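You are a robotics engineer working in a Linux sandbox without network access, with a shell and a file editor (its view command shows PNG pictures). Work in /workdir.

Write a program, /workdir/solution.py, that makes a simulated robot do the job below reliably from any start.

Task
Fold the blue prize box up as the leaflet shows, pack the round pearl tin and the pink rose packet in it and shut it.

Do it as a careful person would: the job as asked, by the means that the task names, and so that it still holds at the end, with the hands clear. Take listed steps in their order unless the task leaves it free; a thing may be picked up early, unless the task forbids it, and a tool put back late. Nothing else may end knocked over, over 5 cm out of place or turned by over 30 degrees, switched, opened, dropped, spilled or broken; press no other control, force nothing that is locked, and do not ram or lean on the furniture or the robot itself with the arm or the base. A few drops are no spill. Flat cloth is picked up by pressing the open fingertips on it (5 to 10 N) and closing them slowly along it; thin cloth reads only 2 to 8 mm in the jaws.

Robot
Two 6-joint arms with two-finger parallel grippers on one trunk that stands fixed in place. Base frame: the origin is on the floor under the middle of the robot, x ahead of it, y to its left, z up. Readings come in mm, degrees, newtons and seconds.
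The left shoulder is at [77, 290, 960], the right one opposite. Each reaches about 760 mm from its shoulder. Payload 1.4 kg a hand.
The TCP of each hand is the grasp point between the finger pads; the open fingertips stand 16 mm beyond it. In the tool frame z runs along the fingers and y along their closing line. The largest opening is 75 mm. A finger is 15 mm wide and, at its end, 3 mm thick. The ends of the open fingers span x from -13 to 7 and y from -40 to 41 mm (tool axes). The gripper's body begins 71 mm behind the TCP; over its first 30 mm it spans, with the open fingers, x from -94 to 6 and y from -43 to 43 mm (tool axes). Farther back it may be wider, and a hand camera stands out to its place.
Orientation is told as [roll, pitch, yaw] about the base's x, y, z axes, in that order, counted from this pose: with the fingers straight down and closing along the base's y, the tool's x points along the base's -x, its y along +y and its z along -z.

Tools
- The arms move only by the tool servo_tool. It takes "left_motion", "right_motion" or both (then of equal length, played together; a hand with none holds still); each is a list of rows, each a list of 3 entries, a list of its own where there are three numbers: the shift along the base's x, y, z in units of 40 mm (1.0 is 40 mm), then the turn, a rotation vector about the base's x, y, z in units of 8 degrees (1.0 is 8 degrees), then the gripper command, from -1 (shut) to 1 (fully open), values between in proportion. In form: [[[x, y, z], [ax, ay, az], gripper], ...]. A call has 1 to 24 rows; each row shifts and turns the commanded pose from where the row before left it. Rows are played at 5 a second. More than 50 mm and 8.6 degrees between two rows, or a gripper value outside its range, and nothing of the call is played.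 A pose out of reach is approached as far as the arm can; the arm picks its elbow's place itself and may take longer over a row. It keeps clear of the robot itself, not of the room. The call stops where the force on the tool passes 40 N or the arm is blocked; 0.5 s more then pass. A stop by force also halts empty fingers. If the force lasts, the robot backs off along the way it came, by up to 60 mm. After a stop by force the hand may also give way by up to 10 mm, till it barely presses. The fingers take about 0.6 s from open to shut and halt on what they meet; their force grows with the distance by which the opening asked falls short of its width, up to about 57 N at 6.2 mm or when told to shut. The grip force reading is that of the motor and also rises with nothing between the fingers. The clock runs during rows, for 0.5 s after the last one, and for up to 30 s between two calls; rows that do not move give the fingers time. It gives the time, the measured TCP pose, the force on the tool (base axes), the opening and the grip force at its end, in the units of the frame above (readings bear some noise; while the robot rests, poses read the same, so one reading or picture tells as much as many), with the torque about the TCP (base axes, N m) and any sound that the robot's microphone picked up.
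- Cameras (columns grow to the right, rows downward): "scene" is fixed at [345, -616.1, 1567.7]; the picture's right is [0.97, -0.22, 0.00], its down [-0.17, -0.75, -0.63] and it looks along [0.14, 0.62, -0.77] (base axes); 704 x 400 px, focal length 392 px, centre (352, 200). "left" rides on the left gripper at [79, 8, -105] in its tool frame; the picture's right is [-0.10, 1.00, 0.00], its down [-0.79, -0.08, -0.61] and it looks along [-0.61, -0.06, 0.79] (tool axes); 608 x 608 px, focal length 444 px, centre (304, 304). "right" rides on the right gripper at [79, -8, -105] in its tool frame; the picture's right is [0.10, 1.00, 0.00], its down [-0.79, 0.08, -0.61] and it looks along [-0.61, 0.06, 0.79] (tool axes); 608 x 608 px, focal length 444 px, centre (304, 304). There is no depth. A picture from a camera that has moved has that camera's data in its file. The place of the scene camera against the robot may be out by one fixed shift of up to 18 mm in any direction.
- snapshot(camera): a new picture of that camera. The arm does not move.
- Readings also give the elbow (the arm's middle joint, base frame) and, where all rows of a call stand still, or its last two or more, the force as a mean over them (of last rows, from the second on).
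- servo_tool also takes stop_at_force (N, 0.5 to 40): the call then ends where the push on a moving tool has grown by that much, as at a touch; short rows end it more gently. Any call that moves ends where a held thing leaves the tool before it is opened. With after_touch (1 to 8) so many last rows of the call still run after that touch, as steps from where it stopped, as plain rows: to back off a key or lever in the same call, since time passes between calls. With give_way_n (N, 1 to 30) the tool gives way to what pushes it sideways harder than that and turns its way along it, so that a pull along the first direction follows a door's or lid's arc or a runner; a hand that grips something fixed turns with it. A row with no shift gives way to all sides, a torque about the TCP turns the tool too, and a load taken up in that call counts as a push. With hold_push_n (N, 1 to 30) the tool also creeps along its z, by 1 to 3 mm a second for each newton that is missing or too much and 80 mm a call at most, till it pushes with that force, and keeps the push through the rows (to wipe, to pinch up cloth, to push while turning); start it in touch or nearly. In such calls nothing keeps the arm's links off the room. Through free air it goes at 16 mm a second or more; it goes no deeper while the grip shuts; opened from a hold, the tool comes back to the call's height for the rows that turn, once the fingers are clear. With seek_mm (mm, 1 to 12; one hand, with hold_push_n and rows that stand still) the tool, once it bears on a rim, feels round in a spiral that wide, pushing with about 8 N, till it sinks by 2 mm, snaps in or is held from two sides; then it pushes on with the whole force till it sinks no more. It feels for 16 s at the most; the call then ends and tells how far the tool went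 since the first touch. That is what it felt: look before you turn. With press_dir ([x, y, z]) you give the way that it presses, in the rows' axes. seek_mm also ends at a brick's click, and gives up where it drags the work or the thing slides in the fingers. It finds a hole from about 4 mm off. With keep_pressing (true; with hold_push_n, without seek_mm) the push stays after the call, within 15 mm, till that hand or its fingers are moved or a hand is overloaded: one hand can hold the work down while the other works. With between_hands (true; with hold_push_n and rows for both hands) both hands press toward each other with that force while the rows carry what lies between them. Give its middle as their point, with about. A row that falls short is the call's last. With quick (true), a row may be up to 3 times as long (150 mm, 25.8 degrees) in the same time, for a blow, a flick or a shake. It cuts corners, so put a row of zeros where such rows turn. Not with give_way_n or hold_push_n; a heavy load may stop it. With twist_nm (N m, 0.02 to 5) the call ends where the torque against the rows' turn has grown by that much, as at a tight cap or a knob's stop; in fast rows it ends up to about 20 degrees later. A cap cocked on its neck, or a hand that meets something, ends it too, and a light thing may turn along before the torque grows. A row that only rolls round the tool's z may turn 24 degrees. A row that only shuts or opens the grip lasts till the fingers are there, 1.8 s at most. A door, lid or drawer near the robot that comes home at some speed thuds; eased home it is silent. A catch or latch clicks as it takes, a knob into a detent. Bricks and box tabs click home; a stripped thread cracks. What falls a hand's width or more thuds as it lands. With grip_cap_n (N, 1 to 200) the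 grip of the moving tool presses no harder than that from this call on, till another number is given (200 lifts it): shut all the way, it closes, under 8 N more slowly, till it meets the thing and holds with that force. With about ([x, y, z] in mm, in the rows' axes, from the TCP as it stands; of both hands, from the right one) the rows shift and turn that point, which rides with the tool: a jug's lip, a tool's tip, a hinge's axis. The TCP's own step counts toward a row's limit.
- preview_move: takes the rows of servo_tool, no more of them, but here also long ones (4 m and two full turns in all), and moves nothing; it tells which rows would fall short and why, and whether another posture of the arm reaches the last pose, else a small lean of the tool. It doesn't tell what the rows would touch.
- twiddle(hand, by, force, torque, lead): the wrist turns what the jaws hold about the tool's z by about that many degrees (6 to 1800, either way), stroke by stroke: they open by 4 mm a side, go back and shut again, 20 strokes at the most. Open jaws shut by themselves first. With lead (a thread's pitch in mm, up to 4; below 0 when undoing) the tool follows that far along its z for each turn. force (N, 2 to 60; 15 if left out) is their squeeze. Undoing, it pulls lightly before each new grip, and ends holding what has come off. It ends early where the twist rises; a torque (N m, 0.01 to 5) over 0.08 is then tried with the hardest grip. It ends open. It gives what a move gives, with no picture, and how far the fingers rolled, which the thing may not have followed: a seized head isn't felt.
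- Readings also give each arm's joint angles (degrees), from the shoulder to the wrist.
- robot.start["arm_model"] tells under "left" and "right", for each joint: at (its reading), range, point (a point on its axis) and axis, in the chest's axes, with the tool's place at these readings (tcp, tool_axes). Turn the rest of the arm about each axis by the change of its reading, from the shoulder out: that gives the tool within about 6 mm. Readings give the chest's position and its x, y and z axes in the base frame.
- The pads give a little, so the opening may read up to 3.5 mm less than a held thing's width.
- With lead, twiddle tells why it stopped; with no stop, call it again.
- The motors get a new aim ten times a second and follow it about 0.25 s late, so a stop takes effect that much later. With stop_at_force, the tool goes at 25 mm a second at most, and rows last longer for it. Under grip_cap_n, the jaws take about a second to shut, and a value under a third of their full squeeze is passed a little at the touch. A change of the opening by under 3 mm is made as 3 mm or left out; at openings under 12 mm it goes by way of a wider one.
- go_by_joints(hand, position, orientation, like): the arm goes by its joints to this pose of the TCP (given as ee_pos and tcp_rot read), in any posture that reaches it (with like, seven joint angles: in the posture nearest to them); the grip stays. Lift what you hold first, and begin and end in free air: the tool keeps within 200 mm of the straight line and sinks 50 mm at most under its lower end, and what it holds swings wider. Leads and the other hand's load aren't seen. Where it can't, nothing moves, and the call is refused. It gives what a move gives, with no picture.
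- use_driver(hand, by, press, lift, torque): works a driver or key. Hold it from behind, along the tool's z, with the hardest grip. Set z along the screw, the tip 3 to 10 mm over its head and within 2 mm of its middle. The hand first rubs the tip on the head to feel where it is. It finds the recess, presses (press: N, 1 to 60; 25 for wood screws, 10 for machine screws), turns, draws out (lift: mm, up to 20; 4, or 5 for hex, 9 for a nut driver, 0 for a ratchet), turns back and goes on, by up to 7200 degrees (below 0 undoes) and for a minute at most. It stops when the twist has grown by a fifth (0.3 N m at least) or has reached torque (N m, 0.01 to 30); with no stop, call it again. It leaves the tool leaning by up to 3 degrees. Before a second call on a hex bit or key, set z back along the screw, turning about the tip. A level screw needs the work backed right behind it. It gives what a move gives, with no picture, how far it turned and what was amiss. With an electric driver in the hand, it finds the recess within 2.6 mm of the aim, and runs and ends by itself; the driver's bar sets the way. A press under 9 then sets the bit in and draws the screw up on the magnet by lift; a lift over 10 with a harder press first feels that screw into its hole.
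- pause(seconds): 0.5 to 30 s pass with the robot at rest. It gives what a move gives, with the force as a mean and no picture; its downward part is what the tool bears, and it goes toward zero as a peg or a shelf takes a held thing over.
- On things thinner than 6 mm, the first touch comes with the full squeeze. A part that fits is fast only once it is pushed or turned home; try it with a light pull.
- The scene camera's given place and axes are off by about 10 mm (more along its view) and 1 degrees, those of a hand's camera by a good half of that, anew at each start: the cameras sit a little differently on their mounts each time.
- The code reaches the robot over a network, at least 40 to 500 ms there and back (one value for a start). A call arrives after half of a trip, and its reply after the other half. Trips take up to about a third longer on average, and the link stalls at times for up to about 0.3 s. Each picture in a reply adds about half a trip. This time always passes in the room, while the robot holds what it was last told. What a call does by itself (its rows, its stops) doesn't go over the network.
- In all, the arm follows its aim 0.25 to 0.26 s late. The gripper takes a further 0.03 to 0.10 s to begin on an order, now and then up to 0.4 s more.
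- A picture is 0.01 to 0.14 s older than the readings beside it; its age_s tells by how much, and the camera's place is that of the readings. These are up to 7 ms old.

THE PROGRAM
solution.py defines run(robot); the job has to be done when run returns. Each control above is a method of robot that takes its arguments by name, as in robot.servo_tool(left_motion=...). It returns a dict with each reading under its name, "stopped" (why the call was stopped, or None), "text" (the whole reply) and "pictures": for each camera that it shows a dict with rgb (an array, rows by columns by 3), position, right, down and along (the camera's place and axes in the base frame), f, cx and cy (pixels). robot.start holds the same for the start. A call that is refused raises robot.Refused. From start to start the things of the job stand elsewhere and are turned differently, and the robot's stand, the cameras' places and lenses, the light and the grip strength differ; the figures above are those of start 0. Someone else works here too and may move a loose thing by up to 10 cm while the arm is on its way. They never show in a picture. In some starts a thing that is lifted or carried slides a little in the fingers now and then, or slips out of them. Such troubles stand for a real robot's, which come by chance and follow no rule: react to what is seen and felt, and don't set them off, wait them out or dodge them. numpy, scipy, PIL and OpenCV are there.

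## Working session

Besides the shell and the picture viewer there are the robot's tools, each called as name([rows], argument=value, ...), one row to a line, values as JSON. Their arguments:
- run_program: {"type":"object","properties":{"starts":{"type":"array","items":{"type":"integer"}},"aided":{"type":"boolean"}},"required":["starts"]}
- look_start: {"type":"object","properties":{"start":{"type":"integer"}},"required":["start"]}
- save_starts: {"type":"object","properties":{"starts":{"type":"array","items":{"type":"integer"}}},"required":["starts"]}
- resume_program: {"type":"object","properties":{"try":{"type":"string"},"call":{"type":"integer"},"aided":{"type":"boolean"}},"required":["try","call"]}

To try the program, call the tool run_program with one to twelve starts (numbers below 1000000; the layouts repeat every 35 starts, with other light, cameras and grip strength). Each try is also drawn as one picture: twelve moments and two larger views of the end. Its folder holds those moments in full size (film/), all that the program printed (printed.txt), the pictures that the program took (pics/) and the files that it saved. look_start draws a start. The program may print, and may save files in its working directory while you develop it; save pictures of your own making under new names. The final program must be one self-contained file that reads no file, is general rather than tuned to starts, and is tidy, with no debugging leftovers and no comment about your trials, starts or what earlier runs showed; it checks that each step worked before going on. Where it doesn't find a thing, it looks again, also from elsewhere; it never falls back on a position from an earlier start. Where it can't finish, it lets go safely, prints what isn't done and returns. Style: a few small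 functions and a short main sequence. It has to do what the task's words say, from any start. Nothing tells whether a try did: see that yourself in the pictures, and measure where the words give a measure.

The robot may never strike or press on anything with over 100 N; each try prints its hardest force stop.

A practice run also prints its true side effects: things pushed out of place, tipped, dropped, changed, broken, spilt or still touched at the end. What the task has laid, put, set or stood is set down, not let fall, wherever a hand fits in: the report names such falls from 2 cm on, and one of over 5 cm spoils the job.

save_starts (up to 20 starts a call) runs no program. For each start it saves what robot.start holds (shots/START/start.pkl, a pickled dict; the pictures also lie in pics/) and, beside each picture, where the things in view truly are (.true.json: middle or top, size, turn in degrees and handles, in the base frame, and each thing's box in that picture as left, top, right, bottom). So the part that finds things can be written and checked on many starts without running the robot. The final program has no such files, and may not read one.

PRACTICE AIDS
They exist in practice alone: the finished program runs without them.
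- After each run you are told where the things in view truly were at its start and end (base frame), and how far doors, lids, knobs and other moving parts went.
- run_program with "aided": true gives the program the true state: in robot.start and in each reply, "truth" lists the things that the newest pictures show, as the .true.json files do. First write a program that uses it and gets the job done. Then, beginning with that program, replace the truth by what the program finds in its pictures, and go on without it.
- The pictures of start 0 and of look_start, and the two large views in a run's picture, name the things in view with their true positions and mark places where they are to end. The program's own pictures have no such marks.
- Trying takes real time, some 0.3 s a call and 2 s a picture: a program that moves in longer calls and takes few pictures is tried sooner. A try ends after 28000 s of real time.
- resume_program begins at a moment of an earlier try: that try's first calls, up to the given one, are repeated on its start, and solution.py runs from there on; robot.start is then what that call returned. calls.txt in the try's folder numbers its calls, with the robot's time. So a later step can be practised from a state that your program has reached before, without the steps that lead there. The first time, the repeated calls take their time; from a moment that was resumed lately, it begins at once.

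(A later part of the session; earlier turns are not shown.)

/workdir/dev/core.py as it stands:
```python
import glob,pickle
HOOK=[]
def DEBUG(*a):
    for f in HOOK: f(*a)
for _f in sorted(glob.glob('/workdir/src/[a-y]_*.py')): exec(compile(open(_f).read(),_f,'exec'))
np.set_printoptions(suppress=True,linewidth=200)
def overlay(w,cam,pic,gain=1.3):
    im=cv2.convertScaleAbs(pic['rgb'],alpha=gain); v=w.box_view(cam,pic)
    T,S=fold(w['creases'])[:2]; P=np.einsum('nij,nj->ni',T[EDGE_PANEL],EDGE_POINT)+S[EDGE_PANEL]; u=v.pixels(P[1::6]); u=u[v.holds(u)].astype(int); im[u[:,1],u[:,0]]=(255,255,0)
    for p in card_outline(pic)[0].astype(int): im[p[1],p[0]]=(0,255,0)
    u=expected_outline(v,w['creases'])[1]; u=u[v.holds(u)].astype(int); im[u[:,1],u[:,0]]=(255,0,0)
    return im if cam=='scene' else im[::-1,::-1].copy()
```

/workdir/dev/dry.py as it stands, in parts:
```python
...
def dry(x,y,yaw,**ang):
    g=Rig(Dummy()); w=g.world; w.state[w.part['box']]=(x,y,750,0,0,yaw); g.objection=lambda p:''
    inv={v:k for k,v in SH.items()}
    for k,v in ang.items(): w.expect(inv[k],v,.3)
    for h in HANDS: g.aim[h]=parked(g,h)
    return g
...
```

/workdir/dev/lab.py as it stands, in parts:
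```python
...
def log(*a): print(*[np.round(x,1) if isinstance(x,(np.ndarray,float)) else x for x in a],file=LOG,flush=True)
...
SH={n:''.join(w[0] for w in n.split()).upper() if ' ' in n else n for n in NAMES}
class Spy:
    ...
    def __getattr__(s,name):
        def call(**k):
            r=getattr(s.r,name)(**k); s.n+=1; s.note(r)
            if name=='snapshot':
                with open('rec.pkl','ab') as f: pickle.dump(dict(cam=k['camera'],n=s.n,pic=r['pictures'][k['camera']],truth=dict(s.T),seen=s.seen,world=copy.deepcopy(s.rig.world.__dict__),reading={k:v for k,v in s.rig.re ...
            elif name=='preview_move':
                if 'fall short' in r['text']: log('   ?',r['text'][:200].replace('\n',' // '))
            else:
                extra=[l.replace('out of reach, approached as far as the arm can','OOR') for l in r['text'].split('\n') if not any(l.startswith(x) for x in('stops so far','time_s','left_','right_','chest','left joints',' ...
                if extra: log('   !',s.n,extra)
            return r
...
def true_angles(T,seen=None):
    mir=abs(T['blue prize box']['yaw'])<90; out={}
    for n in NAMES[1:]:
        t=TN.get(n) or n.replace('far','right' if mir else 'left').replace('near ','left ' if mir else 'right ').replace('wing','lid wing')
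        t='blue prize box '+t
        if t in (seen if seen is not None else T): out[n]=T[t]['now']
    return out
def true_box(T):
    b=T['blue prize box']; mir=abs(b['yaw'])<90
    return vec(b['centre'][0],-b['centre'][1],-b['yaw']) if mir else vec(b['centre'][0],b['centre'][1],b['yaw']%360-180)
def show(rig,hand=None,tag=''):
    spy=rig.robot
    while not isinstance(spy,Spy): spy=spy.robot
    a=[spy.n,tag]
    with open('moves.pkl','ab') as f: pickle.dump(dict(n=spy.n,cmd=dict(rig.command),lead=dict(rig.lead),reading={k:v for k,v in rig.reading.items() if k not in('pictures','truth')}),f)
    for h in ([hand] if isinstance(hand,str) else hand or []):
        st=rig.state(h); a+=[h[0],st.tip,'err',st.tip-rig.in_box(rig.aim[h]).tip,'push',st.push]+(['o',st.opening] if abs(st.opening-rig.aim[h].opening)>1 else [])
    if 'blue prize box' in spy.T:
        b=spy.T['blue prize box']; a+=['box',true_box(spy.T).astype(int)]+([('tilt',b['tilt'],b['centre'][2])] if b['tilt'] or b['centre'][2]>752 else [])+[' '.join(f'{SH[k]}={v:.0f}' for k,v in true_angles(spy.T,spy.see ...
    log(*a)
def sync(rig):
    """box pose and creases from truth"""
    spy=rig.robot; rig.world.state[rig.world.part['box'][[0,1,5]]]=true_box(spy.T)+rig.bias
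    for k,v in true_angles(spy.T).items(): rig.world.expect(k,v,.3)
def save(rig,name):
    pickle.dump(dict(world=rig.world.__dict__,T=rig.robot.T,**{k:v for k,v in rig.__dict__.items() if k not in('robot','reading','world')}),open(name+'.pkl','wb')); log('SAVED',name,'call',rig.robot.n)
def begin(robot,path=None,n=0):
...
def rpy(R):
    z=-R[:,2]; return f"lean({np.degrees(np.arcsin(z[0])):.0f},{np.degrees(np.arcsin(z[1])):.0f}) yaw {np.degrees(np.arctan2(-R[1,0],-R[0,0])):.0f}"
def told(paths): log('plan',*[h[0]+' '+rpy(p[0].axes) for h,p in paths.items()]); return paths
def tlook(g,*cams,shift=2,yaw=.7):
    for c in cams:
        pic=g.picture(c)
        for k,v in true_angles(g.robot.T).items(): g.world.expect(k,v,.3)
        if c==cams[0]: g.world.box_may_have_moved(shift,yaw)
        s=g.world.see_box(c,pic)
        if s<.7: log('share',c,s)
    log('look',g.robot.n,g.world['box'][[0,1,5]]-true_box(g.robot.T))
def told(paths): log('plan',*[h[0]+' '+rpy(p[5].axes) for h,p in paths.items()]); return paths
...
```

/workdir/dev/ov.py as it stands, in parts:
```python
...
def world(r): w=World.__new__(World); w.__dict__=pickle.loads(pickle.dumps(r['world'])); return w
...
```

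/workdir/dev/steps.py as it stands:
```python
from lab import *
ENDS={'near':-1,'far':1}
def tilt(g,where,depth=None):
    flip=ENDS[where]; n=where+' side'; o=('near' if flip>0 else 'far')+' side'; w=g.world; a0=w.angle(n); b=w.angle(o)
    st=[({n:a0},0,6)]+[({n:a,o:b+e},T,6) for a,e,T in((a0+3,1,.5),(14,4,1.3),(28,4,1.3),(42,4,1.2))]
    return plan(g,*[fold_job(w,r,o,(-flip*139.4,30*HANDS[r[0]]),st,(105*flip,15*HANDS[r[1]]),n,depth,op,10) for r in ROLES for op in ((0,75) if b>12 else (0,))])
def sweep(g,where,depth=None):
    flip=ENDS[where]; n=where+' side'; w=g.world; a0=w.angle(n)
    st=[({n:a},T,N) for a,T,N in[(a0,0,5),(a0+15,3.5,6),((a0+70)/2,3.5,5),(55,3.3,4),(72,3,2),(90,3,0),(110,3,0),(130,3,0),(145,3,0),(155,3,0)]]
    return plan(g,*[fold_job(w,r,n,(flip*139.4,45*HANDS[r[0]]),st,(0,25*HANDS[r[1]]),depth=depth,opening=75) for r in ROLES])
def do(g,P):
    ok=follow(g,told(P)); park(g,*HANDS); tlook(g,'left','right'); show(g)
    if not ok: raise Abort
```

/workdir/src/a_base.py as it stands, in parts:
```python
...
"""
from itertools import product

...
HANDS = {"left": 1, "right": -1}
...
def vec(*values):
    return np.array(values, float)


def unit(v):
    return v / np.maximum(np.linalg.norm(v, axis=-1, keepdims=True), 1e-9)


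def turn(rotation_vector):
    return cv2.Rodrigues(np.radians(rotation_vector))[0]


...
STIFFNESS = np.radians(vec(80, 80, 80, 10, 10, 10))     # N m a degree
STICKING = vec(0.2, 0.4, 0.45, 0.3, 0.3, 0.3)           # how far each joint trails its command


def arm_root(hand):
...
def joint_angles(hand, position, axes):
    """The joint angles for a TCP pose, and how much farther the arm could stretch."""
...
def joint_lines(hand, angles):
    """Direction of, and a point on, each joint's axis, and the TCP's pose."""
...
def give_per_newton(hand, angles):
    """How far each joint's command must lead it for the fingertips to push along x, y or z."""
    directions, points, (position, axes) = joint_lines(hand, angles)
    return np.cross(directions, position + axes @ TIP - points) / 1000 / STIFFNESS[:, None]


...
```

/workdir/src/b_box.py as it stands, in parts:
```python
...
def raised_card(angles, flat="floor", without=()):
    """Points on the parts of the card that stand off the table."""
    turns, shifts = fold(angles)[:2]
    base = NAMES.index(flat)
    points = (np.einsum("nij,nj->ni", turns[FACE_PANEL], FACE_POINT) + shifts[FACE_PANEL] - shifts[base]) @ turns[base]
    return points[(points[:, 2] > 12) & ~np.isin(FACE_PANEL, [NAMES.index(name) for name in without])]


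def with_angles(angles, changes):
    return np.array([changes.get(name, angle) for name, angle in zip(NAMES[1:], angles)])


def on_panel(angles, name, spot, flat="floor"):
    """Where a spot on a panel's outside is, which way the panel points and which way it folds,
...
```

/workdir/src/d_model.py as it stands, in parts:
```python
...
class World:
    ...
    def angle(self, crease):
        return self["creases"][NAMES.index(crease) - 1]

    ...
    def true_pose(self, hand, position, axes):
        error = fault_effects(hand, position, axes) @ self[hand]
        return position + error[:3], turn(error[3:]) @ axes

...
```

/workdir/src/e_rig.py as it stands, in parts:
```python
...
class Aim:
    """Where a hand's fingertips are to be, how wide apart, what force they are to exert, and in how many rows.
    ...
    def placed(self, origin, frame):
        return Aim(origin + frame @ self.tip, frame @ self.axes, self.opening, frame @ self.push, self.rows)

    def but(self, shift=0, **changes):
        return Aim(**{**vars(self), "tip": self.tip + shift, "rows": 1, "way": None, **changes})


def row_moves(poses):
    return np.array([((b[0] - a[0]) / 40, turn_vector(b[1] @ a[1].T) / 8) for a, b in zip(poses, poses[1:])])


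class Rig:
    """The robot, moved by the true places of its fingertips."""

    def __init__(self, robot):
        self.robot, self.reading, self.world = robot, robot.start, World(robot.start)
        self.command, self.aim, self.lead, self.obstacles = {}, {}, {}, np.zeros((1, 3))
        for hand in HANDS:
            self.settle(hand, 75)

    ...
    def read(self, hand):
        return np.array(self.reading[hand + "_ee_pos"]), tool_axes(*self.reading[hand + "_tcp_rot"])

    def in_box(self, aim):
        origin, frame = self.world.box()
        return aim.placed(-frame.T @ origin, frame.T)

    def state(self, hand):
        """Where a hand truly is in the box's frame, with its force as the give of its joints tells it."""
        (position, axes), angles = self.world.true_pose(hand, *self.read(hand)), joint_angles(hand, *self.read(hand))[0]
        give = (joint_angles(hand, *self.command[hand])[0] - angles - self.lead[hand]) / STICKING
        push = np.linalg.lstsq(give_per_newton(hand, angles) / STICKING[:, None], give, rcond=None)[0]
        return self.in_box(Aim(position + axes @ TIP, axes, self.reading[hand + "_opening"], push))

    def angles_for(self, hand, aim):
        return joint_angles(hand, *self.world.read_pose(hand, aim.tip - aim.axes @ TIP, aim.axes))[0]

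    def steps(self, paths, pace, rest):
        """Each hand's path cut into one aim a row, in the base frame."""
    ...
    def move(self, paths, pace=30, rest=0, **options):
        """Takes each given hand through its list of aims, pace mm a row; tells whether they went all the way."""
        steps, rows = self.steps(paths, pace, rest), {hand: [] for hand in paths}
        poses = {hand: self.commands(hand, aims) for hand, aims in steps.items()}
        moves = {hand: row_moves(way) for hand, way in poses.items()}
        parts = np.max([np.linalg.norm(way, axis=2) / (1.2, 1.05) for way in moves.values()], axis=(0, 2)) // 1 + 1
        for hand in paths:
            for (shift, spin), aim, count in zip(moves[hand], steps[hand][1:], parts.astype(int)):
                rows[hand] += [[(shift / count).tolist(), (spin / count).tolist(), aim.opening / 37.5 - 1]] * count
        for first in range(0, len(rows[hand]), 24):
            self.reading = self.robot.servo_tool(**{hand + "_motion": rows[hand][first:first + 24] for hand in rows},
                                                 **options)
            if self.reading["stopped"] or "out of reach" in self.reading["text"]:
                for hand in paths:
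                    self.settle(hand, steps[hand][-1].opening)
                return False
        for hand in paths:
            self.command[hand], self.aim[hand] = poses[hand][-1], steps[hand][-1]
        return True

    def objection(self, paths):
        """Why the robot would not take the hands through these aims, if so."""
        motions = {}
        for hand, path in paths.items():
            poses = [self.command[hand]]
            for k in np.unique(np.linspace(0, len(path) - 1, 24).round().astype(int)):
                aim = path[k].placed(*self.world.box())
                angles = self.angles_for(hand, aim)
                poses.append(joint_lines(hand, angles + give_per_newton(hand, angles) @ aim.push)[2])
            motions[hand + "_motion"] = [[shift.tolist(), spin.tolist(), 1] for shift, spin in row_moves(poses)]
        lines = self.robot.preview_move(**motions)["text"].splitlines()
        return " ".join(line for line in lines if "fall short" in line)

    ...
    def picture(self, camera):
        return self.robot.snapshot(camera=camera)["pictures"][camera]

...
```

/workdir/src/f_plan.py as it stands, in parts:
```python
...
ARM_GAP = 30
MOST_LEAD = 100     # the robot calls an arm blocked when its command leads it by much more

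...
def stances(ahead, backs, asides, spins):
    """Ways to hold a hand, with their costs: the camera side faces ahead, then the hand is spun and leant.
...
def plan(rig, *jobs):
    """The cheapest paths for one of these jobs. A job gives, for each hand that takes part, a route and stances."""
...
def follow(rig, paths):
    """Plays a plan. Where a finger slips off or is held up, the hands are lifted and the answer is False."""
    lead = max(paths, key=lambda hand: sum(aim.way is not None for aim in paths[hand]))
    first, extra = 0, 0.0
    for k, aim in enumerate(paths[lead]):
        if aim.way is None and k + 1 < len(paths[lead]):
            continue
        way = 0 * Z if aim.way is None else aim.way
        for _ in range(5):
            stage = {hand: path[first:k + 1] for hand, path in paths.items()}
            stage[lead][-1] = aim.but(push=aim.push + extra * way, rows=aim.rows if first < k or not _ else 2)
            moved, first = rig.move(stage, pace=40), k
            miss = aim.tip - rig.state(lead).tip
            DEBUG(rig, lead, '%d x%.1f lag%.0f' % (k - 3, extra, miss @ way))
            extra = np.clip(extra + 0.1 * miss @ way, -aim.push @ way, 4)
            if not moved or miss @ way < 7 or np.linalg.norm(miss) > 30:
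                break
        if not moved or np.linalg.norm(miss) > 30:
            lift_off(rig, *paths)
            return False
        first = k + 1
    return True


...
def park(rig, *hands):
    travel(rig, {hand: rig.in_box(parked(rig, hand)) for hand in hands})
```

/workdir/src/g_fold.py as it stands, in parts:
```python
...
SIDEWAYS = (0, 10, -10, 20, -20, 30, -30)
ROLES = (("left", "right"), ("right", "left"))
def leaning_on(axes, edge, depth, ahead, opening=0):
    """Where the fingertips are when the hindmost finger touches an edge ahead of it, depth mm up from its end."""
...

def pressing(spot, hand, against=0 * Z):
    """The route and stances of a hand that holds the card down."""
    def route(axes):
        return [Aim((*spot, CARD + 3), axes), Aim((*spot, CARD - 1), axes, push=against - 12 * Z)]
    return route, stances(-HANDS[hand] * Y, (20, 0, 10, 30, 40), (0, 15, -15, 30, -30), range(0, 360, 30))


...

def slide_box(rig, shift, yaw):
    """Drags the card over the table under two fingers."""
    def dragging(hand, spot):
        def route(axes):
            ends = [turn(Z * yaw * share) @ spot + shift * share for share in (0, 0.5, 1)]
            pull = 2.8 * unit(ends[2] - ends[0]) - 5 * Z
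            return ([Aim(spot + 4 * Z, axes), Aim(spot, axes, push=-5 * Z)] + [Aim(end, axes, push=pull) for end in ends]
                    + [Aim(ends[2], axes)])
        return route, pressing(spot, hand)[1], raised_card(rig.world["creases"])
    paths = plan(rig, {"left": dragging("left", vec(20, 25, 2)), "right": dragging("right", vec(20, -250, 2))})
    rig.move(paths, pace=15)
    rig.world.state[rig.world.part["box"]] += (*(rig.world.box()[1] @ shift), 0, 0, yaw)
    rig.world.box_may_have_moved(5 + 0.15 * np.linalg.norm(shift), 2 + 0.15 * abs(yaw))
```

```bash
sed -i "s/| cut/| sed 's\/err \\\\[[^]]*\\\\]\/\/' | cut/" /workdir/dev/L; bash /workdir/dev/L
```

```text
look 26 [-8.9 4.9 0.1]
26 box [401 -3 2] 
 ? right hand would fall short: row 5, 6, 10, 11, 12, 13, 14, 15 (row 5: the arm would meet the robot's body; short by 25.0 mm and 0.0 degrees; another posture of the arm reaches the last pose)
 ? right hand would fall short: row 5, 6 (row 5: the arm would meet the robot's body; short by 25.0 mm and 0.0 degrees; another posture of the arm reaches the last pose)
 ? right hand would fall short: row 10, 11, 12, 13, 14, 15, 16 (row 10: the arm would meet the other arm; short by 38.0 mm and 0.0 degrees; another posture of the arm reaches the last pose)
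plan r lean(-0,-10) yaw 90 l lean(-0,20) yaw 28
32 4 x0.0 lag-0 r [-136.2 -29.8 4.8]  push [4.5 0. 0.9] box [402 -4 2] ('tilt', 3, 756.0) back=1 FS=3 NS=1
33 5 x-0.0 lag-2 r [-129.2 -30.5 49.8]  push [4.9 0.2 0.5] box [404 -4 2] ('tilt', 14, 773.0) front=1 back=4 lid=1 FS=14 NS=3
34 6 x-0.2 lag1 r [-110.5 -31.2 98.3]  push [ 4.3 -0. 0.6] box [411 -4 2] ('tilt', 26, 792.0) front=1 back=7 lid=3 FS=26 NS=4
35 7 x-0.1 lag2 r [-80.4 -31.3 142.7]  push [ 4. -0.1 -0.7] box [423 -3 2] ('tilt', 40, 810.0) front=1 back=12 lid=5 FS=39 NS=6
36 8 x0.1 lag1 r [-79.5 -31.2 143.7]  push [ 4.2 -0. -0.8] box [423 -3 2] ('tilt', 40, 811.0) front=1 back=12 lid=5 FS=39 NS=6
37 12 x0.1 lag0 r [-111.6 -29.5 171.7]  push [ 0.2 0.1 -0.4] box [402 -5 2] FS=9 FW=1 NS=1
look 40 [-8.5 4.5 0.9]
40 box [402 -5 2] FW=1
plan l lean(-19,10) yaw -93 r lean(-0,-30) yaw -0
43 4 x0.0 lag-1 l [-95.4 48.6 15.9]  push [ 4.6 -0.4 2.7] box [404 -4 1] FS=9 NS=12
44 5 x-0.1 lag0 l [-91.2 53. 25.3]  push [ 2.1 -0.2 4.5] box [407 -3 0] FS=9 NS=25
45 6 x-0.1 lag6 l [-90.1 53.4 32.4]  push [2.1 0.4 3.8] box [408 -3 -1] FS=9 NS=34
46 7 x0.5 lag9 l [-85.3 53.5 38.9]  push [ 3.6 -0.3 1.9] box [408 -3 -1] FS=9 NS=47
47 7 x1.4 lag6 l [-83.3 53.5 40.6]  push [ 4.4 -0.6 1.9] box [408 -3 -1] FS=9 NS=50
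48 8 x2.0 lag2 l [-71. 52. 43.5]  push [ 5.1 -0.9 0.8] o 51.7 box [408 -3 -1] FS=9 NS=68
49 9 x2.2 lag5 l [-67.1 51.3 37.1]  push [ 5.3 -0.2 -0.3] box [408 -3 -1] FS=9 NS=74
50 10 x2.7 lag4 l [-66.7 51.9 24.6]  push [ 5.3 0.3 -0.4] box [408 -3 -1] FS=9 NS=74
51 11 x3.1 lag-0 l [-67.8 54. 14.2]  push [ 5.1 0.1 -1.4] box [408 -3 -1] FS=9 NS=73
52 12 x3.1 lag-5 l [-68.5 56.2 7.1]  push [ 3.9 0.3 -0.7] box [408 -3 -1] FS=9 NS=73
54 13 x2.6 lag-5 l [-68.6 56.1 7.1]  push [ 3.7 0.3 -0.3] box [408 -3 -1] FS=9 NS=73
55 17 x2.1 lag0 l [-32.3 44.7 81.7]  push [-0.8 0.9 2. ] box [467 -26 -11] FS=9 NS=42
share left 0.0
share right 0.0
look 58 [-73.5 25.5 13.9]
58 box [467 -26 -11] FW=1 NS=42
plan r lean(4,-20) yaw -92 l lean(-0,20) yaw 58
61 4 x0.0 lag-14 r [ 56.2 -43. 15.1]  push [-0.8 0.2 -0.5] o 72.0 box [467 -26 -11] front=1 FS=9 FW=1 NS=41
share left 0.1
share right 0.0
look 66 [-73.5 25.5 13.9]
66 box [467 -26 -11] front=1 FW=1 NS=41
ABORT 
```

```bash
cd /workdir; grep -E '^(4[3-9]|5[0-2]) ' runs/032_start15/log.txt | sed 's/  */ /g' | cut -d' ' -f1-16; cd dev; python3 - <<'E'
from dry import *
g=dry(402,0,2,FS=9); P=sweep(g,'near',10)
for h in P:
    if any(a.way is not None for a in P[h]):
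        print(rpy(P[h][6].axes)); print(*[a.tip.round() for a in P[h][6:16]])
E
```

```text
43 4 x0.0 lag-1 l [-95.4 48.6 15.9] err [ 6.5 3.6 -0.4] push [ 4.6
44 5 x-0.1 lag0 l [-91.2 53. 25.3] err [ 6.4 8. -4.9] push [ 2.1
45 6 x-0.1 lag6 l [-90.1 53.4 32.4] err [-1.4 8.4 -8.8] push [2.1 0.4 3.8]
46 7 x0.5 lag9 l [-85.3 53.5 38.9] err [-6.7 8.5 -8.1] push [ 3.6 -0.3
47 7 x1.4 lag6 l [-83.3 53.5 40.6] err [-4.7 8.5 -6.4] push [ 4.4 -0.6
48 8 x2.0 lag2 l [-71. 52. 43.5] err [-1.5 7. -1.8] push [ 5.1 -0.9
49 9 x2.2 lag5 l [-67.1 51.3 37.1] err [-7.2 6.3 -5.7] push [ 5.3 -0.2
50 10 x2.7 lag4 l [-66.7 51.9 24.6] err [-15.3 6.9 -11.7] push [ 5.3 0.3
51 11 x3.1 lag-0 l [-67.8 54. 14.2] err [-20.4 9. -14.7] push [ 5.1 0.1
52 12 x3.1 lag-5 l [-68.5 56.2 7.1] err [-22. 11.2 -15.8] push [ 3.9 0.3
lean(-20,10) yaw -93
[-101.   45.    4.] [-102.   45.   16.] [-98.  45.  30.] [-89.  45.  42.] [-79.  45.  47.] [-70.  45.  45.] [-60.  45.  43.] [-52.  45.  36.] [-47.  45.  29.] [-47.  45.  23.]
```

```bash
cd /workdir; python3 - <<'E'
p='src/g_fold.py'; s=open(p).read()
a=s.index('def pressing'); b=s.index('def slide_box')
s=s[:a]+'''def pressing(spot, hand, push):
    """The route and stances of a hand that holds the card down."""
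    def route(axes):
        return [Aim((*spot, CARD + 3), axes), Aim((*spot, CARD), axes, push=push)]
    return route, stances(-HANDS[hand] * Y, (20, 0, 10, 30, 40), (0, 15, -15, 30, -30), range(0, 360, 30))


def sweeping(arc, depth, opening):
    """The route and stances of a finger that takes a panel by its edge along an arc.
    With no depth to get under it, the edge is lifted off the table by friction alone."""
    ahead, clearance = -unit(arc[0][1] * (1, 1, 0)), arc[0][0][2] - depth
    bearing = -3 * Z * (abs(clearance) < 1)

    def route(axes):
        path, back = [], max(np.degrees(np.arcsin(axes[:, 2] @ ahead)), 0)
        for edge, out, fold_way, push, rows in arc:
            progress = np.clip((1 + out @ ahead) * 1.5, 0, 1)
            hand, gap = turn(np.cross(Z, ahead) * back * progress) @ axes, opening * (1 - 0.6 * progress)
            by_face = leaning_on(hand, edge, depth, ahead, gap)
            by_end = leaning_on(hand, edge - 11 * out, 0, ahead, gap)
            if by_face @ ahead < by_end @ ahead:
                path.append(Aim(by_face, hand, gap, push, rows, fold_way))
            else:
                path.append(Aim(by_end, hand, gap, 1.3 * push, rows, fold_way))
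        seat, end = path[0], path[-1].but(-15 * fold_way, push=0 * Z, rows=3)
        return [seat.but(8 * Z - 11 * ahead, push=0 * Z), seat.but(-9 * ahead, push=bearing, rows=3),
                seat.but(push=seat.push + bearing, rows=4)] + path[1:] + [end, end.but(-20 * ahead, rows=2)]
    if opening:
        least = np.degrees(np.arcsin(np.clip((CARD + 3 - clearance) / opening, -0.2, 1)))
        return route, stances(ahead, least + vec(5, 0, 12), SIDEWAYS, (90, -90))
    return route, stances(ahead, (8, 0, 16), SIDEWAYS, (90, -90)) + stances(ahead, (0, 10, -10), SIDEWAYS, [0])


def fold_job(world, roles, panel, spot, steps, held, hold, flat="floor", depth=None, opening=0):
    """A job in which one hand holds the panel named flat down at one spot and the other moves a panel's edge.
    A step gives the crease angles, the force along the fold, the force into the edge and its number of rows."""
    shapes, arc = [with_angles(world["creases"], step[0]) for step in steps], []
    for angles, (_, lift, press, rows) in zip(shapes, steps):
        edge, out, fold_way = on_panel(angles, panel, spot, flat)
        arc.append((edge, out, fold_way, lift * fold_way - press * out, rows))
    moving = [name for name, row in zip(NAMES, CARRIED_BY - CARRIED_BY[NAMES.index(flat)])
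              if np.any(row * np.ptp(shapes, axis=0))]
    depth = np.clip(arc[0][0][2], 0, 11) if depth is None else depth
    return {roles[0]: (*sweeping(arc, depth, opening), raised_card(shapes[0], flat, moving)),
            roles[1]: (*pressing(held, roles[1], hold * (0.22 * PANELS[panel][1] - Z)),
                       np.concatenate([raised_card(angles, flat) for angles in shapes]))}


'''+s[b:]
s=s.replace("pressing(spot, hand)[1]","pressing(spot, hand, None)[1]")
open(p,'w').write(s)
p='src/e_rig.py'; s=open(p).read()
a=s.index("        (position, axes), angles = self.world.true_pose"); b=s.index("        return self.in_box(Aim(")
s=s[:a]+'''        angles = joint_angles(hand, *self.read(hand))[0]
        give = joint_angles(hand, *self.command[hand])[0] - angles - self.lead[hand]
        position, axes = self.world.true_pose(hand, *joint_lines(hand, angles - FLEX * give)[2])
        push = np.linalg.lstsq(give_per_newton(hand, angles) / STICKING[:, None], (1 + FLEX) * give / STICKING,
                               rcond=None)[0]
'''+s[b:]
open(p,'w').write(s)
p='src/a_base.py'; s=open(p).read()
s=s.replace("/ 1000 / STIFFNESS[:, None]","/ 1000 / STIFFNESS[:, None] * (1 + FLEX)").replace("# how far each joint trails its command\n","# how far each joint trails its command\nFLEX = 0.07                                             # give that the joints' readings miss, as a share\n")
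open(p,'w').write(s)
p='src/f_plan.py'; s=open(p).read()
s=s.replace("MOST_LEAD = 100 ","MOST_LEAD = 110 ")
s=s.replace("        if not moved or np.linalg.norm(miss) > 30:\n            lift","        if not moved or miss @ way > 12 or np.linalg.norm(miss) > 30:\n            lift").replace("miss @ way < 7 or","miss @ way < 5 or")
open(p,'w').write(s)
E
cat > dev/steps.py <<'E'
from lab import *
ENDS={'near':-1,'far':1}
def tilt(g,where,depth=None):
    flip=ENDS[where]; n=where+' side'; o=('near' if flip>0 else 'far')+' side'; w=g.world; a0=w.angle(n); b=w.angle(o)
    st=[({n:a0},0,6,3)]+[({n:a,o:b+e},T,6,r) for a,e,T,r in((a0+3,1,.5,3),(14,4,1.3,3),(28,4,1.3,3),(42,5,1.5,3),(42,5,1.5,15),(30,3,.8,3),(18,1,.4,3))]
    return plan(g,*[fold_job(w,r,o,(-flip*139.4,30*HANDS[r[0]]),st,(105*flip,15*HANDS[r[1]]),12,n,depth,op) for r in ROLES for op in ((0,75) if b>6 else (0,))])
def sweep(g,where,depth=None,ops=(0,75)):
    flip=ENDS[where]; n=where+' side'; w=g.world; a0=w.angle(n)
    st=[({n:a},T,N,3) for a,T,N in[(a0,0,5),(a0+15,3.8,6),((a0+70)/2,3.8,5),(55,3.8,4),(72,3.8,2),(90,3.8,0),(110,3.6,0),(130,3.4,0),(145,3.2,0),(155,3,0)]]+[({n:155},3,0,22)]
    return plan(g,*[fold_job(w,r,n,(flip*139.4,40*HANDS[r[0]]),st,(0,20*HANDS[r[1]]),16,depth=depth,opening=op) for r in ROLES for op in ops])
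def do(g,P):
    ok=follow(g,told(P)); park(g,*HANDS); tlook(g,'left','right'); show(g)
    if not ok: raise Abort
E
cat > solution.py <<'E'
import sys; sys.path.insert(0,'/workdir/dev')
from steps import *
@guarded
def run(robot):
    g=begin(robot,'/workdir/runs/021_start15/a.pkl',20); w=g.world
    slide_box(g,vec(-30,30,0),-2); park(g,*HANDS); tlook(g,'left','right')
    do(g,tilt(g,'far',10)); save(g,'t'); do(g,sweep(g,'near',10,[0])); do(g,sweep(g,'far',None,[75])); save(g,'a')
E
```

```text
(no output)
```

resume_program(try="021_start15", call=20, aided=true)

```text
start 15: the program ran to its end; ended at 180 s after 73 calls; force stops 0; side effects: none; picture: runs/033_start15/film.png
truly, at the start (base frame, mm): blue prize box middle [461.0, -76.0, 751.0], turned -175.0 degrees; round pearl tin middle [360.0, 229.0, 760.0], turned 10.0 degrees; blue prize box inside top [461.0, -78.0, 753.0], turned -175.0 degrees; pink rose packet middle [588.0, -475.0, 760.0], turned -86.0 degrees; blue prize box right back ear middle [355.0, -191.0, 751.0], turned to 0.0 degrees (shut 90.0, open 0.0); blue prize box right front ear middle [337.0, 21.0, 751.0], turned to -0.0 degrees (shut 90.0, open 0.0); blue prize box right lid wing middle [375.0, -294.0, 751.0], turned to 0.0 degrees (shut 90.0, open 0.0); blue prize box right side middle [346.0, -86.0, 751.0], turned to 0.0 degrees (shut 90.0, open 0.0); blue prize box back wall middle [470.0, -181.0, 751.0], turned to -0.0 degrees (shut 90.0, open 0.0); blue prize box lid middle [479.0, -281.0, 751.0], turned to 0.0 degrees (shut 90.0, open 0.0); blue prize box wall top middle [449.0, 57.0, 751.0], turned to -0.0 degrees (shut 90.0, open 0.0); blue prize box inner wall middle [447.0, 84.0,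 751.0], turned to 0.0 degrees (shut 90.0, open 0.0); blue prize box front wall middle [452.0, 30.0, 751.0], turned to -0.0 degrees (shut 90.0, open 0.0); blue prize box lid flap middle [488.0, -377.0, 751.0], turned to 0.0 degrees (shut 90.0, open 0.0); blue prize box left back ear middle [585.0, -170.0, 751.0], turned to 0.0 degrees (shut 90.0, open 0.0); blue prize box left lid wing middle [585.0, -275.0, 751.0], turned to 0.0 degrees (shut 90.0, open 0.0)
truly, at the end (base frame, mm): blue prize box middle [397.0, -4.0, 752.0], turned -177.0 degrees; round pearl tin middle [360.0, 229.0, 760.0], turned 10.0 degrees; blue prize box inside top [397.0, -5.0, 753.0], turned -177.0 degrees; pink rose packet middle [588.0, -475.0, 760.0], turned -86.0 degrees; blue prize box right lid wing middle [304.0, -219.0, 752.0], turned to 0.3 degrees (shut 90.0, open 0.0); blue prize box lid flap middle [415.0, -305.0, 752.0], turned to 0.1 degrees (shut 90.0, open 0.0); blue prize box lid middle [410.0, -209.0, 751.0], turned to 0.0 degrees (shut 90.0, open 0.0); blue prize box inner wall middle [387.0, 156.0, 752.0], turned to -0.0 degrees (shut 90.0, open 0.0); blue prize box right back ear middle [308.0, -114.0, 775.0], turned to -0.7 degrees (shut 90.0, open 0.0); blue prize box wall top middle [389.0, 129.0, 752.0], turned to -0.0 degrees (shut 90.0, open 0.0); blue prize box front wall middle [391.0, 102.0, 752.0], turned to 0.1 degrees (shut 90.0, open 0.0); blue prize box back wall middle [403.0, -109.0, 751.0], turned to -0.0 degrees (shut 90.0, open 0.0); blue prize box left lid wing middle [515.0, -206.0, 752.0], turned to 1.3 degrees (shut 90.0, open 0.0); blue prize box left front ear middle [485.0, 109.0, 775.0], turned to -0.6 degrees (shut 90.0, open 0.0); blue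 prize box left back ear middle [498.0, -103.0, 775.0], turned to -0.5 degrees (shut 90.0, open 0.0); blue prize box right side middle [302.0, -9.0, 775.0], turned to 82.1 degrees (shut 90.0, open 0.0)
truly, parts that move: blue prize box right back ear turns from 90 (shut) to 0 (open) degrees: 0 at the start, -8.5 to 0.3 on the way, -0.7 at the end; blue prize box right front ear turns from 90 (shut) to 0 (open) degrees: -0 at the start, -8.5 to -0 on the way, -0.9 at the end; blue prize box right lid wing turns from 90 (shut) to 0 (open) degrees: 0 at the start, 0 to 0.3 on the way, 0.3 at the end; blue prize box right side turns from 90 (shut) to 0 (open) degrees: 0 at the start, 0 to 138.5 on the way, 82.1 at the end; blue prize box back wall turns from 90 (shut) to 0 (open) degrees: -0 at the start, -0 to 12.3 on the way, -0 at the end; blue prize box lid turns from 90 (shut) to 0 (open) degrees: 0 at the start, -0.3 to 5.4 on the way, 0 at the end; blue prize box wall top turns from 90 (shut) to 0 (open) degrees: -0 at the start, -0 to -0 on the way, -0 at the end; blue prize box inner wall turns from 90 (shut) to 0 (open) degrees: 0 at the start, 0 to 0 on the way, -0 at the end
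```

```bash
bash /workdir/dev/L | cut -c1-130
```

```text
look 26 [-8.6 4.7 0.1]
 ? right hand would fall short: row 5, 10, 11, 12, 13 (row 5: the arm would meet the robot's body; short by 13.0 mm and 0.0 degree
 ? right hand would fall short: row 5, 6 (row 5: the arm would meet the robot's body; short by 24.0 mm and 0.0 degrees; another po
plan r lean(-0,-10) yaw 90 l lean(-0,20) yaw 28
31 4 x0.0 lag-0 r [-138.9 -31.3 4.6]  push [5.4 0.5 0.5] box [401 -4 2] ('tilt', 3, 756.0) back=1 FS=3 NS=1
32 5 x-0.0 lag-0 r [-131.8 -31.7 49. ]  push [5.4 0.3 0.8] box [403 -3 2] ('tilt', 13, 773.0) front=1 back=4 lid=1 FS=13 NS=3
33 6 x-0.0 lag-0 r [-111.9 -32.3 100.4]  push [ 5. -0.2 -0.3] box [411 -3 2] ('tilt', 27, 793.0) front=1 back=8 lid=3 FS=27 NS=4
34 7 x-0.1 lag3 r [-81.6 -32.4 143.8]  push [ 4.6 -0. -1.1] box [422 -3 2] ('tilt', 40, 811.0) front=1 back=12 lid=5 FS=40 NS=6
35 8 x0.2 lag2 r [-80.9 -32.5 144.6]  push [ 4.9 0.1 -1. ] box [422 -3 2] ('tilt', 40, 811.0) front=1 back=12 lid=5 FS=40 NS=6
36 9 x0.4 lag-2 r [-107.2 -33.5 107.8]  push [ 4.5 0.5 -1.9] box [412 -4 2] ('tilt', 29, 796.0) front=2 back=7 lid=4 FS=29 NS=4
37 10 x0.2 lag-1 r [-127.6 -33.9 62.3]  push [ 4.5 0.3 -0.7] box [405 -4 3] ('tilt', 17, 779.0) front=2 back=4 lid=2 FS=17 NS=2
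38 14 x0.2 lag0 r [-157. -29.6 86.3]  push [-0. -0.1 -0.8] box [401 -5 3] front=1 FS=15 FW=1 NS=1
look 41 [-8.7 5.1 0.1]
41 box [401 -5 3] front=1 FW=1
SAVED t call 41
 ? left hand would fall short: row 5, 6 (row 5: the arm would meet the robot's body; short by 41.0 mm and 0.0 degrees; another pos
 ? right hand would fall short: row 5, 6 (row 5: the arm would meet the robot's body; short by 19.0 mm and 0.0 degrees; another po
plan l lean(-0,20) yaw -90 r lean(15,-29) yaw 33
46 4 x0.0 lag1 l [-140.1 40.9 3.6]  push [5.9 0.2 3.6] box [401 -5 3] front=1 FS=15 NS=13
47 5 x0.1 lag2 l [-134.8 41.6 17.5]  push [5.8 0.6 2.3] box [401 -4 2] front=1 FS=15 NS=30
48 6 x0.3 lag2 l [-125.3 41.4 29.6]  push [5.4 0.6 0.6] box [401 -4 2] front=1 FS=15 NS=49
49 7 x0.5 lag1 l [-112.2 41.3 37.5]  push [ 4.7 0.1 -0.1] box [401 -4 2] front=1 FS=15 NS=68
50 8 x0.6 lag-2 l [-95.3 41.5 41.7]  push [ 4.1 -0.3 -0.3] box [401 -4 2] front=1 FS=15 NS=89
51 9 x0.4 lag-6 l [-76.2 41.4 38.1]  push [ 4. -0.4 -1.5] box [401 -4 2] front=1 FS=15 NS=115
52 10 x-0.2 lag-1 l [-68.4 40.8 33.7]  push [ 3. -0.6 -3.8] box [401 -4 2] FS=15 NS=129
53 11 x-0.3 lag5 l [-70.6 40.4 26.2]  push [ 3.3 -0.2 -4.6] box [401 -4 2] FS=15 NS=135 NFE=-2 NBE=-2
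54 12 x0.2 lag8 l [-74.8 40.1 21.8]  push [ 4. -0.4 -6.4] box [401 -4 2] FS=15 NS=136 NFE=-2 NBE=-2
55 12 x1.0 lag8 l [-74.8 40.2 21.6]  push [ 4.4 -0.2 -7.1] box [401 -4 2] FS=15 NS=136 NFE=-3 NBE=-2
56 12 x1.7 lag8 l [-74.8 40.2 21.6]  push [ 4.8 -0.4 -7.9] box [401 -4 2] FS=15 NS=136 NFE=-3 NBE=-3
57 12 x2.5 lag8 l [-74.8 40.1 21.7]  push [ 5.1 -0.3 -8.6] box [401 -4 2] FS=15 NS=136 NFE=-3 NBE=-3
58 12 x3.3 lag7 l [-74.9 40.3 21.3]  push [ 5.4 -0.4 -9.1] box [401 -4 2] FS=15 NS=137 NFE=-5 NBE=-5
59 13 x4.0 lag7 l [-75. 40.7 20.2]  push [ 5.6 -0.1 -9.2] box [401 -4 2] FS=15 NS=138 NFE=-8 NBE=-8
60 13 x4.0 lag6 l [-75.1 40.8 20.1]  push [ 5.6 -0.1 -9.2] box [401 -4 2] FS=15 NS=138 NFE=-8 NBE=-8
61 13 x4.0 lag6 l [-75.2 40.8 20. ]  push [ 5.5 -0.1 -9.1] box [401 -4 2] FS=15 NS=138 NFE=-8 NBE=-8
62 13 x4.0 lag6 l [-75.2 40.9 19.9]  push [ 5.5 -0. -9.1] box [401 -4 2] FS=15 NS=138 NFE=-8 NBE=-8
63 13 x4.0 lag6 l [-75.3 41.1 19.9]  push [ 5.5 -0.1 -9.1] box [401 -4 2] FS=15 NS=138 NFE=-8 NBE=-8
64 17 x4.0 lag0 l [-88.2 39.7 84.8]  push [0.1 0.3 0. ] box [406 -5 1] FS=15 NS=82 NFE=-1 NBE=-1
look 67 [-9.1 4.9 0.8]
67 box [406 -5 1] FW=1 NS=82 NBE=-1
plan l lean(3,30) yaw -88 r lean(-0,-20) yaw -58
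70 4 x0.0 lag-2 l [98.8 39.2 20.1]  push [-7.3 0.4 -0.3] box [406 -5 1] FS=36 FW=1 NS=82 NBE=-1
71 5 x-0.2 lag3 l [99.2 40.1 23.4]  push [-6.9 0.8 0.1] box [406 -5 1] FS=42 FW=1 NS=82 NBE=-1
72 6 x0.0 lag5 l [99.2 40.2 28.7]  push [-6.5 0.9 0.3] box [405 -5 2] FS=52 FW=1 NS=82 NBE=-1
73 7 x0.5 lag-0 l [91.4 40.8 36.4]  push [-5.1 0.6 -0.4] box [405 -5 2] FS=74 FW=1 NS=82 NBE=-1
74 8 x0.5 lag-7 l [70.7 40.2 39.1]  push [-5.3 0.5 -0.1] box [405 -5 2] FS=102 FW=1 NS=82 NBE=-1
75 9 x-0.2 lag-4 l [61.7 39.9 36.4]  push [-4.7 0.7 -0.5] box [405 -5 2] FS=117 FW=1 NS=82 NBE=-1
76 10 x-0.6 lag0 l [55.1 40.3 31.6]  push [-3.8 0.6 -1.7] box [405 -5 2] FS=130 FW=1 NS=82 NBE=-1
77 11 x-0.6 lag6 l [52.6 40.2 29.6]  push [-2.5 -0.3 -4. ] box [405 -5 2] FS=135 FFE=-1 FBE=-1 FW=1 NS=82 NBE=-1
78 11 x0.0 lag6 l [52.4 40.1 29.7]  push [-3.3 0.1 -4.5] box [405 -5 2] FS=135 FFE=-2 FBE=-2 FW=1 NS=82 NBE=-1
79 11 x0.6 lag5 l [51.5 40.2 28.8]  push [-3.8 0.2 -4.5] box [405 -5 2] FS=136 FFE=-3 FBE=-3 FW=1 NS=82 NBE=-1
80 12 x1.1 lag10 l [52.7 39.3 27.4]  push [-2.8 -0.5 -6.2] box [405 -5 2] FS=137 FFE=-4 FBE=-4 FW=1 NS=82 NBE=-1
81 12 x2.1 lag10 l [52.3 39.1 27. ]  push [-3.5 -0.2 -7. ] box [405 -5 2] FS=138 FFE=-6 FBE=-6 FW=1 NS=82 NBE=-1
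82 12 x3.1 lag9 l [51.6 38.4 26.5]  push [-4.1 0.1 -7.5] box [405 -5 2] FS=139 FFE=-8 FBE=-8 FW=1 NS=82 NBE=-1
83 12 x4.0 lag8 l [51.6 38.4 26.1]  push [-4.6 0.2 -7.8] box [405 -5 2] FS=140 FFE=-10 FBE=-10 FW=1 NS=82 NBE=-1
84 12 x4.0 lag8 l [51.6 38.4 25.9]  push [-4.6 0.2 -7.8] box [405 -5 2] FS=140 FFE=-10 FBE=-10 FW=1 NS=82 NBE=-1
85 13 x4.0 lag8 l [51.3 38.5 25.8]  push [-4.6 0.2 -7.7] box [405 -5 2] FS=140 FFE=-11 FBE=-11 FW=1 NS=82 NBE=-1
86 13 x4.0 lag8 l [51.3 38.5 25.8]  push [-4.6 0.2 -7.7] box [405 -5 2] FS=140 FFE=-11 FBE=-11 FW=1 NS=82 NBE=-1
87 13 x4.0 lag8 l [51.3 38.5 25.7]  push [-4.6 0.2 -7.6] box [405 -5 2] FS=140 FFE=-11 FBE=-11 FW=1 NS=82 NBE=-1
88 13 x4.0 lag8 l [51.3 38.5 25.7]  push [-4.6 0.2 -7.6] box [405 -5 2] FS=140 FFE=-12 FBE=-12 FW=1 NS=82 NBE=-1
89 13 x4.0 lag8 l [51.3 38.5 25.7]  push [-4.6 0.2 -7.6] box [405 -5 2] FS=140 FFE=-12 FBE=-12 FW=1 NS=82 NBE=-1
90 17 x4.0 lag0 l [72.3 42.8 84.5]  push [-0.5 -0.2 -0.2] box [397 -4 3] FS=84 FFE=-1 FW=1 NS=82 NBE=-1
look 93 [-6. 3.5 0.7]
93 box [397 -4 3] FFE=-1 FW=1 NS=82 NBE=-1
SAVED a call 93
```

```bash
cd /workdir; python3 - <<'E'
p='src/e_rig.py'; s=open(p).read()
a=s.index("            poses = [self.command[hand]]\n            for k in np.unique"); b=s.index("        lines = self.robot")
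s=s[:a]+'''            aims = [path[k].placed(*self.world.box()) for k in np.unique(np.linspace(0, len(path) - 1, 24, dtype=int))]
            poses = [self.command[hand]]
            for aim in aims:
                angles = self.angles_for(hand, aim)
                poses.append(joint_lines(hand, angles + give_per_newton(hand, angles) @ aim.push)[2])
            motions[hand + "_motion"] = [row(*move, aim.opening) for move, aim in zip(row_moves(poses), aims)]
'''+s[b:]
s=s.replace("[[(shift / count).tolist(), (spin / count).tolist(), aim.opening / 37.5 - 1]] * count","[row(shift / count, spin / count, aim.opening)] * count")
s=s.replace("class Rig:",'''def row(shift, spin, opening):
    return [shift.tolist(), spin.tolist(), float(opening / 37.5 - 1)]


class Rig:''')
open(p,'w').write(s)

p='src/g_fold.py'; s=open(p).read()
s=s.replace("[end, end.but(-20 * ahead, rows=2)]","[end, end.but(20 * (Z - ahead), rows=2)]")
a=s.index('def fold_job'); b=s.index('def slide_box')
s=s[:a]+'''def swinging(arc, hand):
    """The route and stances of a finger that swings an upright ear round by its top edge."""
    def route(axes):
        path = []
        for edge, out, fold_way, push, rows in arc:
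            tip = leaning_on(axes, edge, 14, unit(fold_way * (1, 1, 0))) + out * (axes @ vec(7, 0, 14) @ out)
            path.append(Aim(tip, axes, 0, push, rows, fold_way))
        return [path[0].but(-14 * path[0].way, push=0 * Z)] + path[1:] + [path[-1].but(25 * Z - 15 * fold_way, push=0 * Z)]
    return route, stances(-HANDS[hand] * Y, (15, 0, 30), (0, 15, -15), range(0, 360, 30))


def rolling(arc):
    """The route and stances of a hand that raises the front wall, rolls the inner wall over it and pinches them."""
    def route(axes):
        path = sweeping(arc, 13, 0)[0](axes)[:-2]
        path[-3:] = [aim.but(25 * Y, opening=50, rows=aim.rows, way=aim.way) for aim in path[-3:]]
        return path + [Aim((0, 65, 30), axes, 38, (0, -1, -5), 5, -Z), Aim((0, 71, 19), axes, 25, (0, -3, -3), 4, -Z),
                       Aim((0, 78, 16), axes, 6, (0, -4, -1), 4), Aim((0, 78, 16), axes, 6, (0, -4, -1), 10, -Y),
                       Aim((0, 74, 18), axes, 45, rows=4), Aim((0, 74, 70), axes, 45)]
    return route, stances(-Y, [0], SIDEWAYS[:5], (90, -90))


def fold_job(world, roles, stroke, panel, spot, steps, held, hold, flat="floor"):
    """A job in which one hand moves a spot on a panel's edge while the other holds down the panel named flat.
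    A step gives the crease angles, the force along the fold, the force into the edge and its number of rows."""
    shapes, arc = [with_angles(world["creases"], step[0]) for step in steps], []
    for angles, (_, lift, press, rows) in zip(shapes, steps):
        edge, out, fold_way = on_panel(angles, panel, spot, flat)
        arc.append((edge, out, fold_way, lift * fold_way - press * out, rows))
    moving = [name for name, row in zip(NAMES, CARRIED_BY - CARRIED_BY[NAMES.index(flat)])
              if np.any(row * np.ptp(shapes, axis=0))]
    against = -0.7 * np.mean([step[3] for step in arc], axis=0) * (1, 1, 0)
    return {roles[0]: (*stroke(arc), raised_card(shapes[0], flat, moving)),
            roles[1]: (*pressing(held, roles[1], against - hold * Z),
                       np.concatenate([raised_card(angles, flat) for angles in shapes]))}


'''+s[b:]
s=s.replace("def sweeping(arc, depth, opening):","def sweeping(arc, depth=None, opening=0):").replace('''    ahead, clearance = -unit''','''    depth = np.clip(arc[0][0][2], 0, 11) if depth is None else depth
    ahead, clearance = -unit''')
open(p,'w').write(s)
p='src/a_base.py'; s=open(p).read(); s=s.replace("from itertools","from functools import partial\nfrom itertools"); open(p,'w').write(s)
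p='dev/lab.py'; s=open(p).read()
a=s.index("def show("); b=s.index("def sync(")
s=s[:a]+'''LAST={}
def show(rig,hand=None,tag=''):
    spy=rig.robot
    while not isinstance(spy,Spy): spy=spy.robot
    a=[spy.n,tag]
    for h in ([hand] if isinstance(hand,str) else hand or []):
        st=rig.state(h); a+=[h[0]+'(%.0f,%.0f,%.0f)'%tuple(st.tip),'F(%.0f,%.0f,%.0f)'%tuple(st.push)]+(['o',st.opening] if abs(st.opening-rig.aim[h].opening)>2 else [])
    if 'blue prize box' in spy.T:
        b=spy.T['blue prize box']; now={SH[k]:v for k,v in true_angles(spy.T).items()}; now.update(zip(('x','y','yaw'),true_box(spy.T)),tilt=b['tilt'])
        for k,v in now.items():
            if abs(v-(LAST.get(k,0) if hand else 0))>1.6: a.append(f'{k}={v:.0f}'); LAST[k]=v
    log(*a)
'''+s[b:]
s=s.replace("r['text'][:200].replace('\\n',' // ')","r['text'].replace(' hand would fall short','').replace('the arm would meet ','').split('; short')[0][:90]")
open(p,'w').write(s)
E
cat > dev/steps.py <<'E'
from lab import *
ENDS={'near':-1,'far':1}
def tilt(g,where,depth=None):
    flip=ENDS[where]; n=where+' side'; o=('near' if flip>0 else 'far')+' side'; w=g.world; a0=w.angle(n); b=w.angle(o)
    st=[({n:a0},0,6,3)]+[({n:a,o:b+e},T,6,r) for a,e,T,r in((a0+3,1,.5,3),(14,4,1.3,3),(28,4,1.3,3),(42,5,1.5,3),(42,5,1.5,15),(30,3,.8,3),(18,1,.4,3))]
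    return plan(g,*[fold_job(w,r,partial(sweeping,depth=depth,opening=op),o,(-flip*139.4,30*HANDS[r[0]]),st,(105*flip,15*HANDS[r[1]]),12,n) for r in ROLES for op in ((0,75) if b>6 else (0,))])
def sweep(g,where,depth=None,ops=(0,75)):
    flip=ENDS[where]; n=where+' side'; w=g.world; a0=w.angle(n)
    st=[({n:a},T,N,3) for a,T,N in[(a0,0,5),(a0+15,3.8,6),((a0+70)/2,3.8,5),(55,3.8,4),(72,3.8,2),(90,3.5,0),(110,3.3,0),(133,3.3,0)]]+[({n:133},3.3,0,30)]
    return plan(g,*[fold_job(w,r,partial(sweeping,depth=depth,opening=op),n,(flip*139.4,40*HANDS[r[0]]),st,(0,20*HANDS[r[1]]),16) for r in ROLES for op in ops])
def ear(g,n,top=142):
    w=g.world; a0=w.angle(n); flip=ENDS[n.split()[0]]; sy=PANELS[n][1][1]; r=ROLES[int(sy<0)]
    st=[({n:a},1.2,0,3) for a in np.linspace(a0,top,6)]+[({n:top},1.2,0,20)]
    return plan(g,fold_job(w,r,partial(swinging,hand=r[0]),n,(flip*137.5,sy*117),st,(0,-sy*35),9))
def pry_front(g):
    w=g.world; a0=w.angle('front')
    st=[({'front':a0},0,6,3)]+[({'front':a,'rim':e,'inner':e},T,6,3) for a,e,T in((a0+3,1,.7),(13,6,2.4),(28,6,2.4),(42,6,2.2))]
    return plan(g,fold_job(w,ROLES[0],sweeping,'inner',(0,182.4),st,(0,0),16))
def roll(g):
    w=g.world; a0=w.angle('front')
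    st=[({'front':a0},0,3,3)]+[({'front':a,'rim':b,'inner':c},T,N,r) for a,b,c,T,N,r in((45,5,5,2,3,3),(68,5,5,2,1,3),(90,6,6,2.3,0,3),(90,25,10,4.5,0,6),(90,52,10,4.2,0,4),(90,80,10,4.2,0,4))]
    return plan(g,fold_job(w,ROLES[0],rolling,'inner',(0,182.4),st,(0,-55),14))
def do(g,P,name=None):
    ok=follow(g,told(P)); park(g,*HANDS); g.picture('scene'); tlook(g,'left','right'); show(g)
    if not ok: raise Abort
    if name: save(g,name)
E
cat > solution.py <<'E'
import sys; sys.path.insert(0,'/workdir/dev')
from steps import *
@guarded
def run(robot):
    g=begin(robot,'/workdir/runs/033_start15/a.pkl',93); w=g.world
    for n in('near front ear','far front ear','near back ear','far back ear'): do(g,ear(g,n))
    do(g,pry_front(g),'a'); do(g,roll(g),'b')
E
cd dev; cat > t2.py <<'E'
from dry import *
import steps; steps.plan=explain
for x in(335,397,445):
    g=dry(x,0,0,NS=80,FS=80)
    for n in('near front ear','far front ear'): print(x,n,ear(g,n))
    k=dict(NS=80,FS=80,NFE=85,FFE=85,NBE=85,FBE=85); print(pry_front(dry(x,0,0,**k))); print(roll(dry(x,0,0,front=20,**k)))
E
python3 t2.py
```

```text
335 near front ear l:45 r:136 maxgap 99 cost 0.8 (-0,15)29 | (-0,-20)-28
335 far front ear l:55 r:136 maxgap 99 cost 0.7 (-0,15)-59 | (-0,-20)-28
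l:34 r:120 maxgap 99 cost 0.7 (-0,8)0 | (-0,-20)58
l:3 r:97 maxgap 82 cost 1.2 (-10,-0)0 | (-0,-20)-58
397 near front ear l:63 r:130 maxgap 99 cost 0.7 (-0,15)29 | (-0,-20)58
397 far front ear l:38 r:130 maxgap 99 cost 0.9 (-0,15)59 | (-0,-20)-58
l:35 r:106 maxgap 99 cost 0.8 (-0,8)0 | (-0,-20)58
l:3 r:104 maxgap 82 cost 1.2 (-10,-0)0 | (-0,-20)-58
445 near front ear l:69 r:118 maxgap 99 cost 0.7 (-0,15)29 | (-0,-20)-28
445 far front ear l:21 r:118 maxgap 99 cost 1.3 (-15,14)61 | (-0,-20)-28
l:30 r:85 maxgap 99 cost 0.9 (-0,8)0 | (-0,-20)58
l:3 r:94 maxgap 82 cost 1.3 (-10,-0)0 | (-0,-20)-58
```

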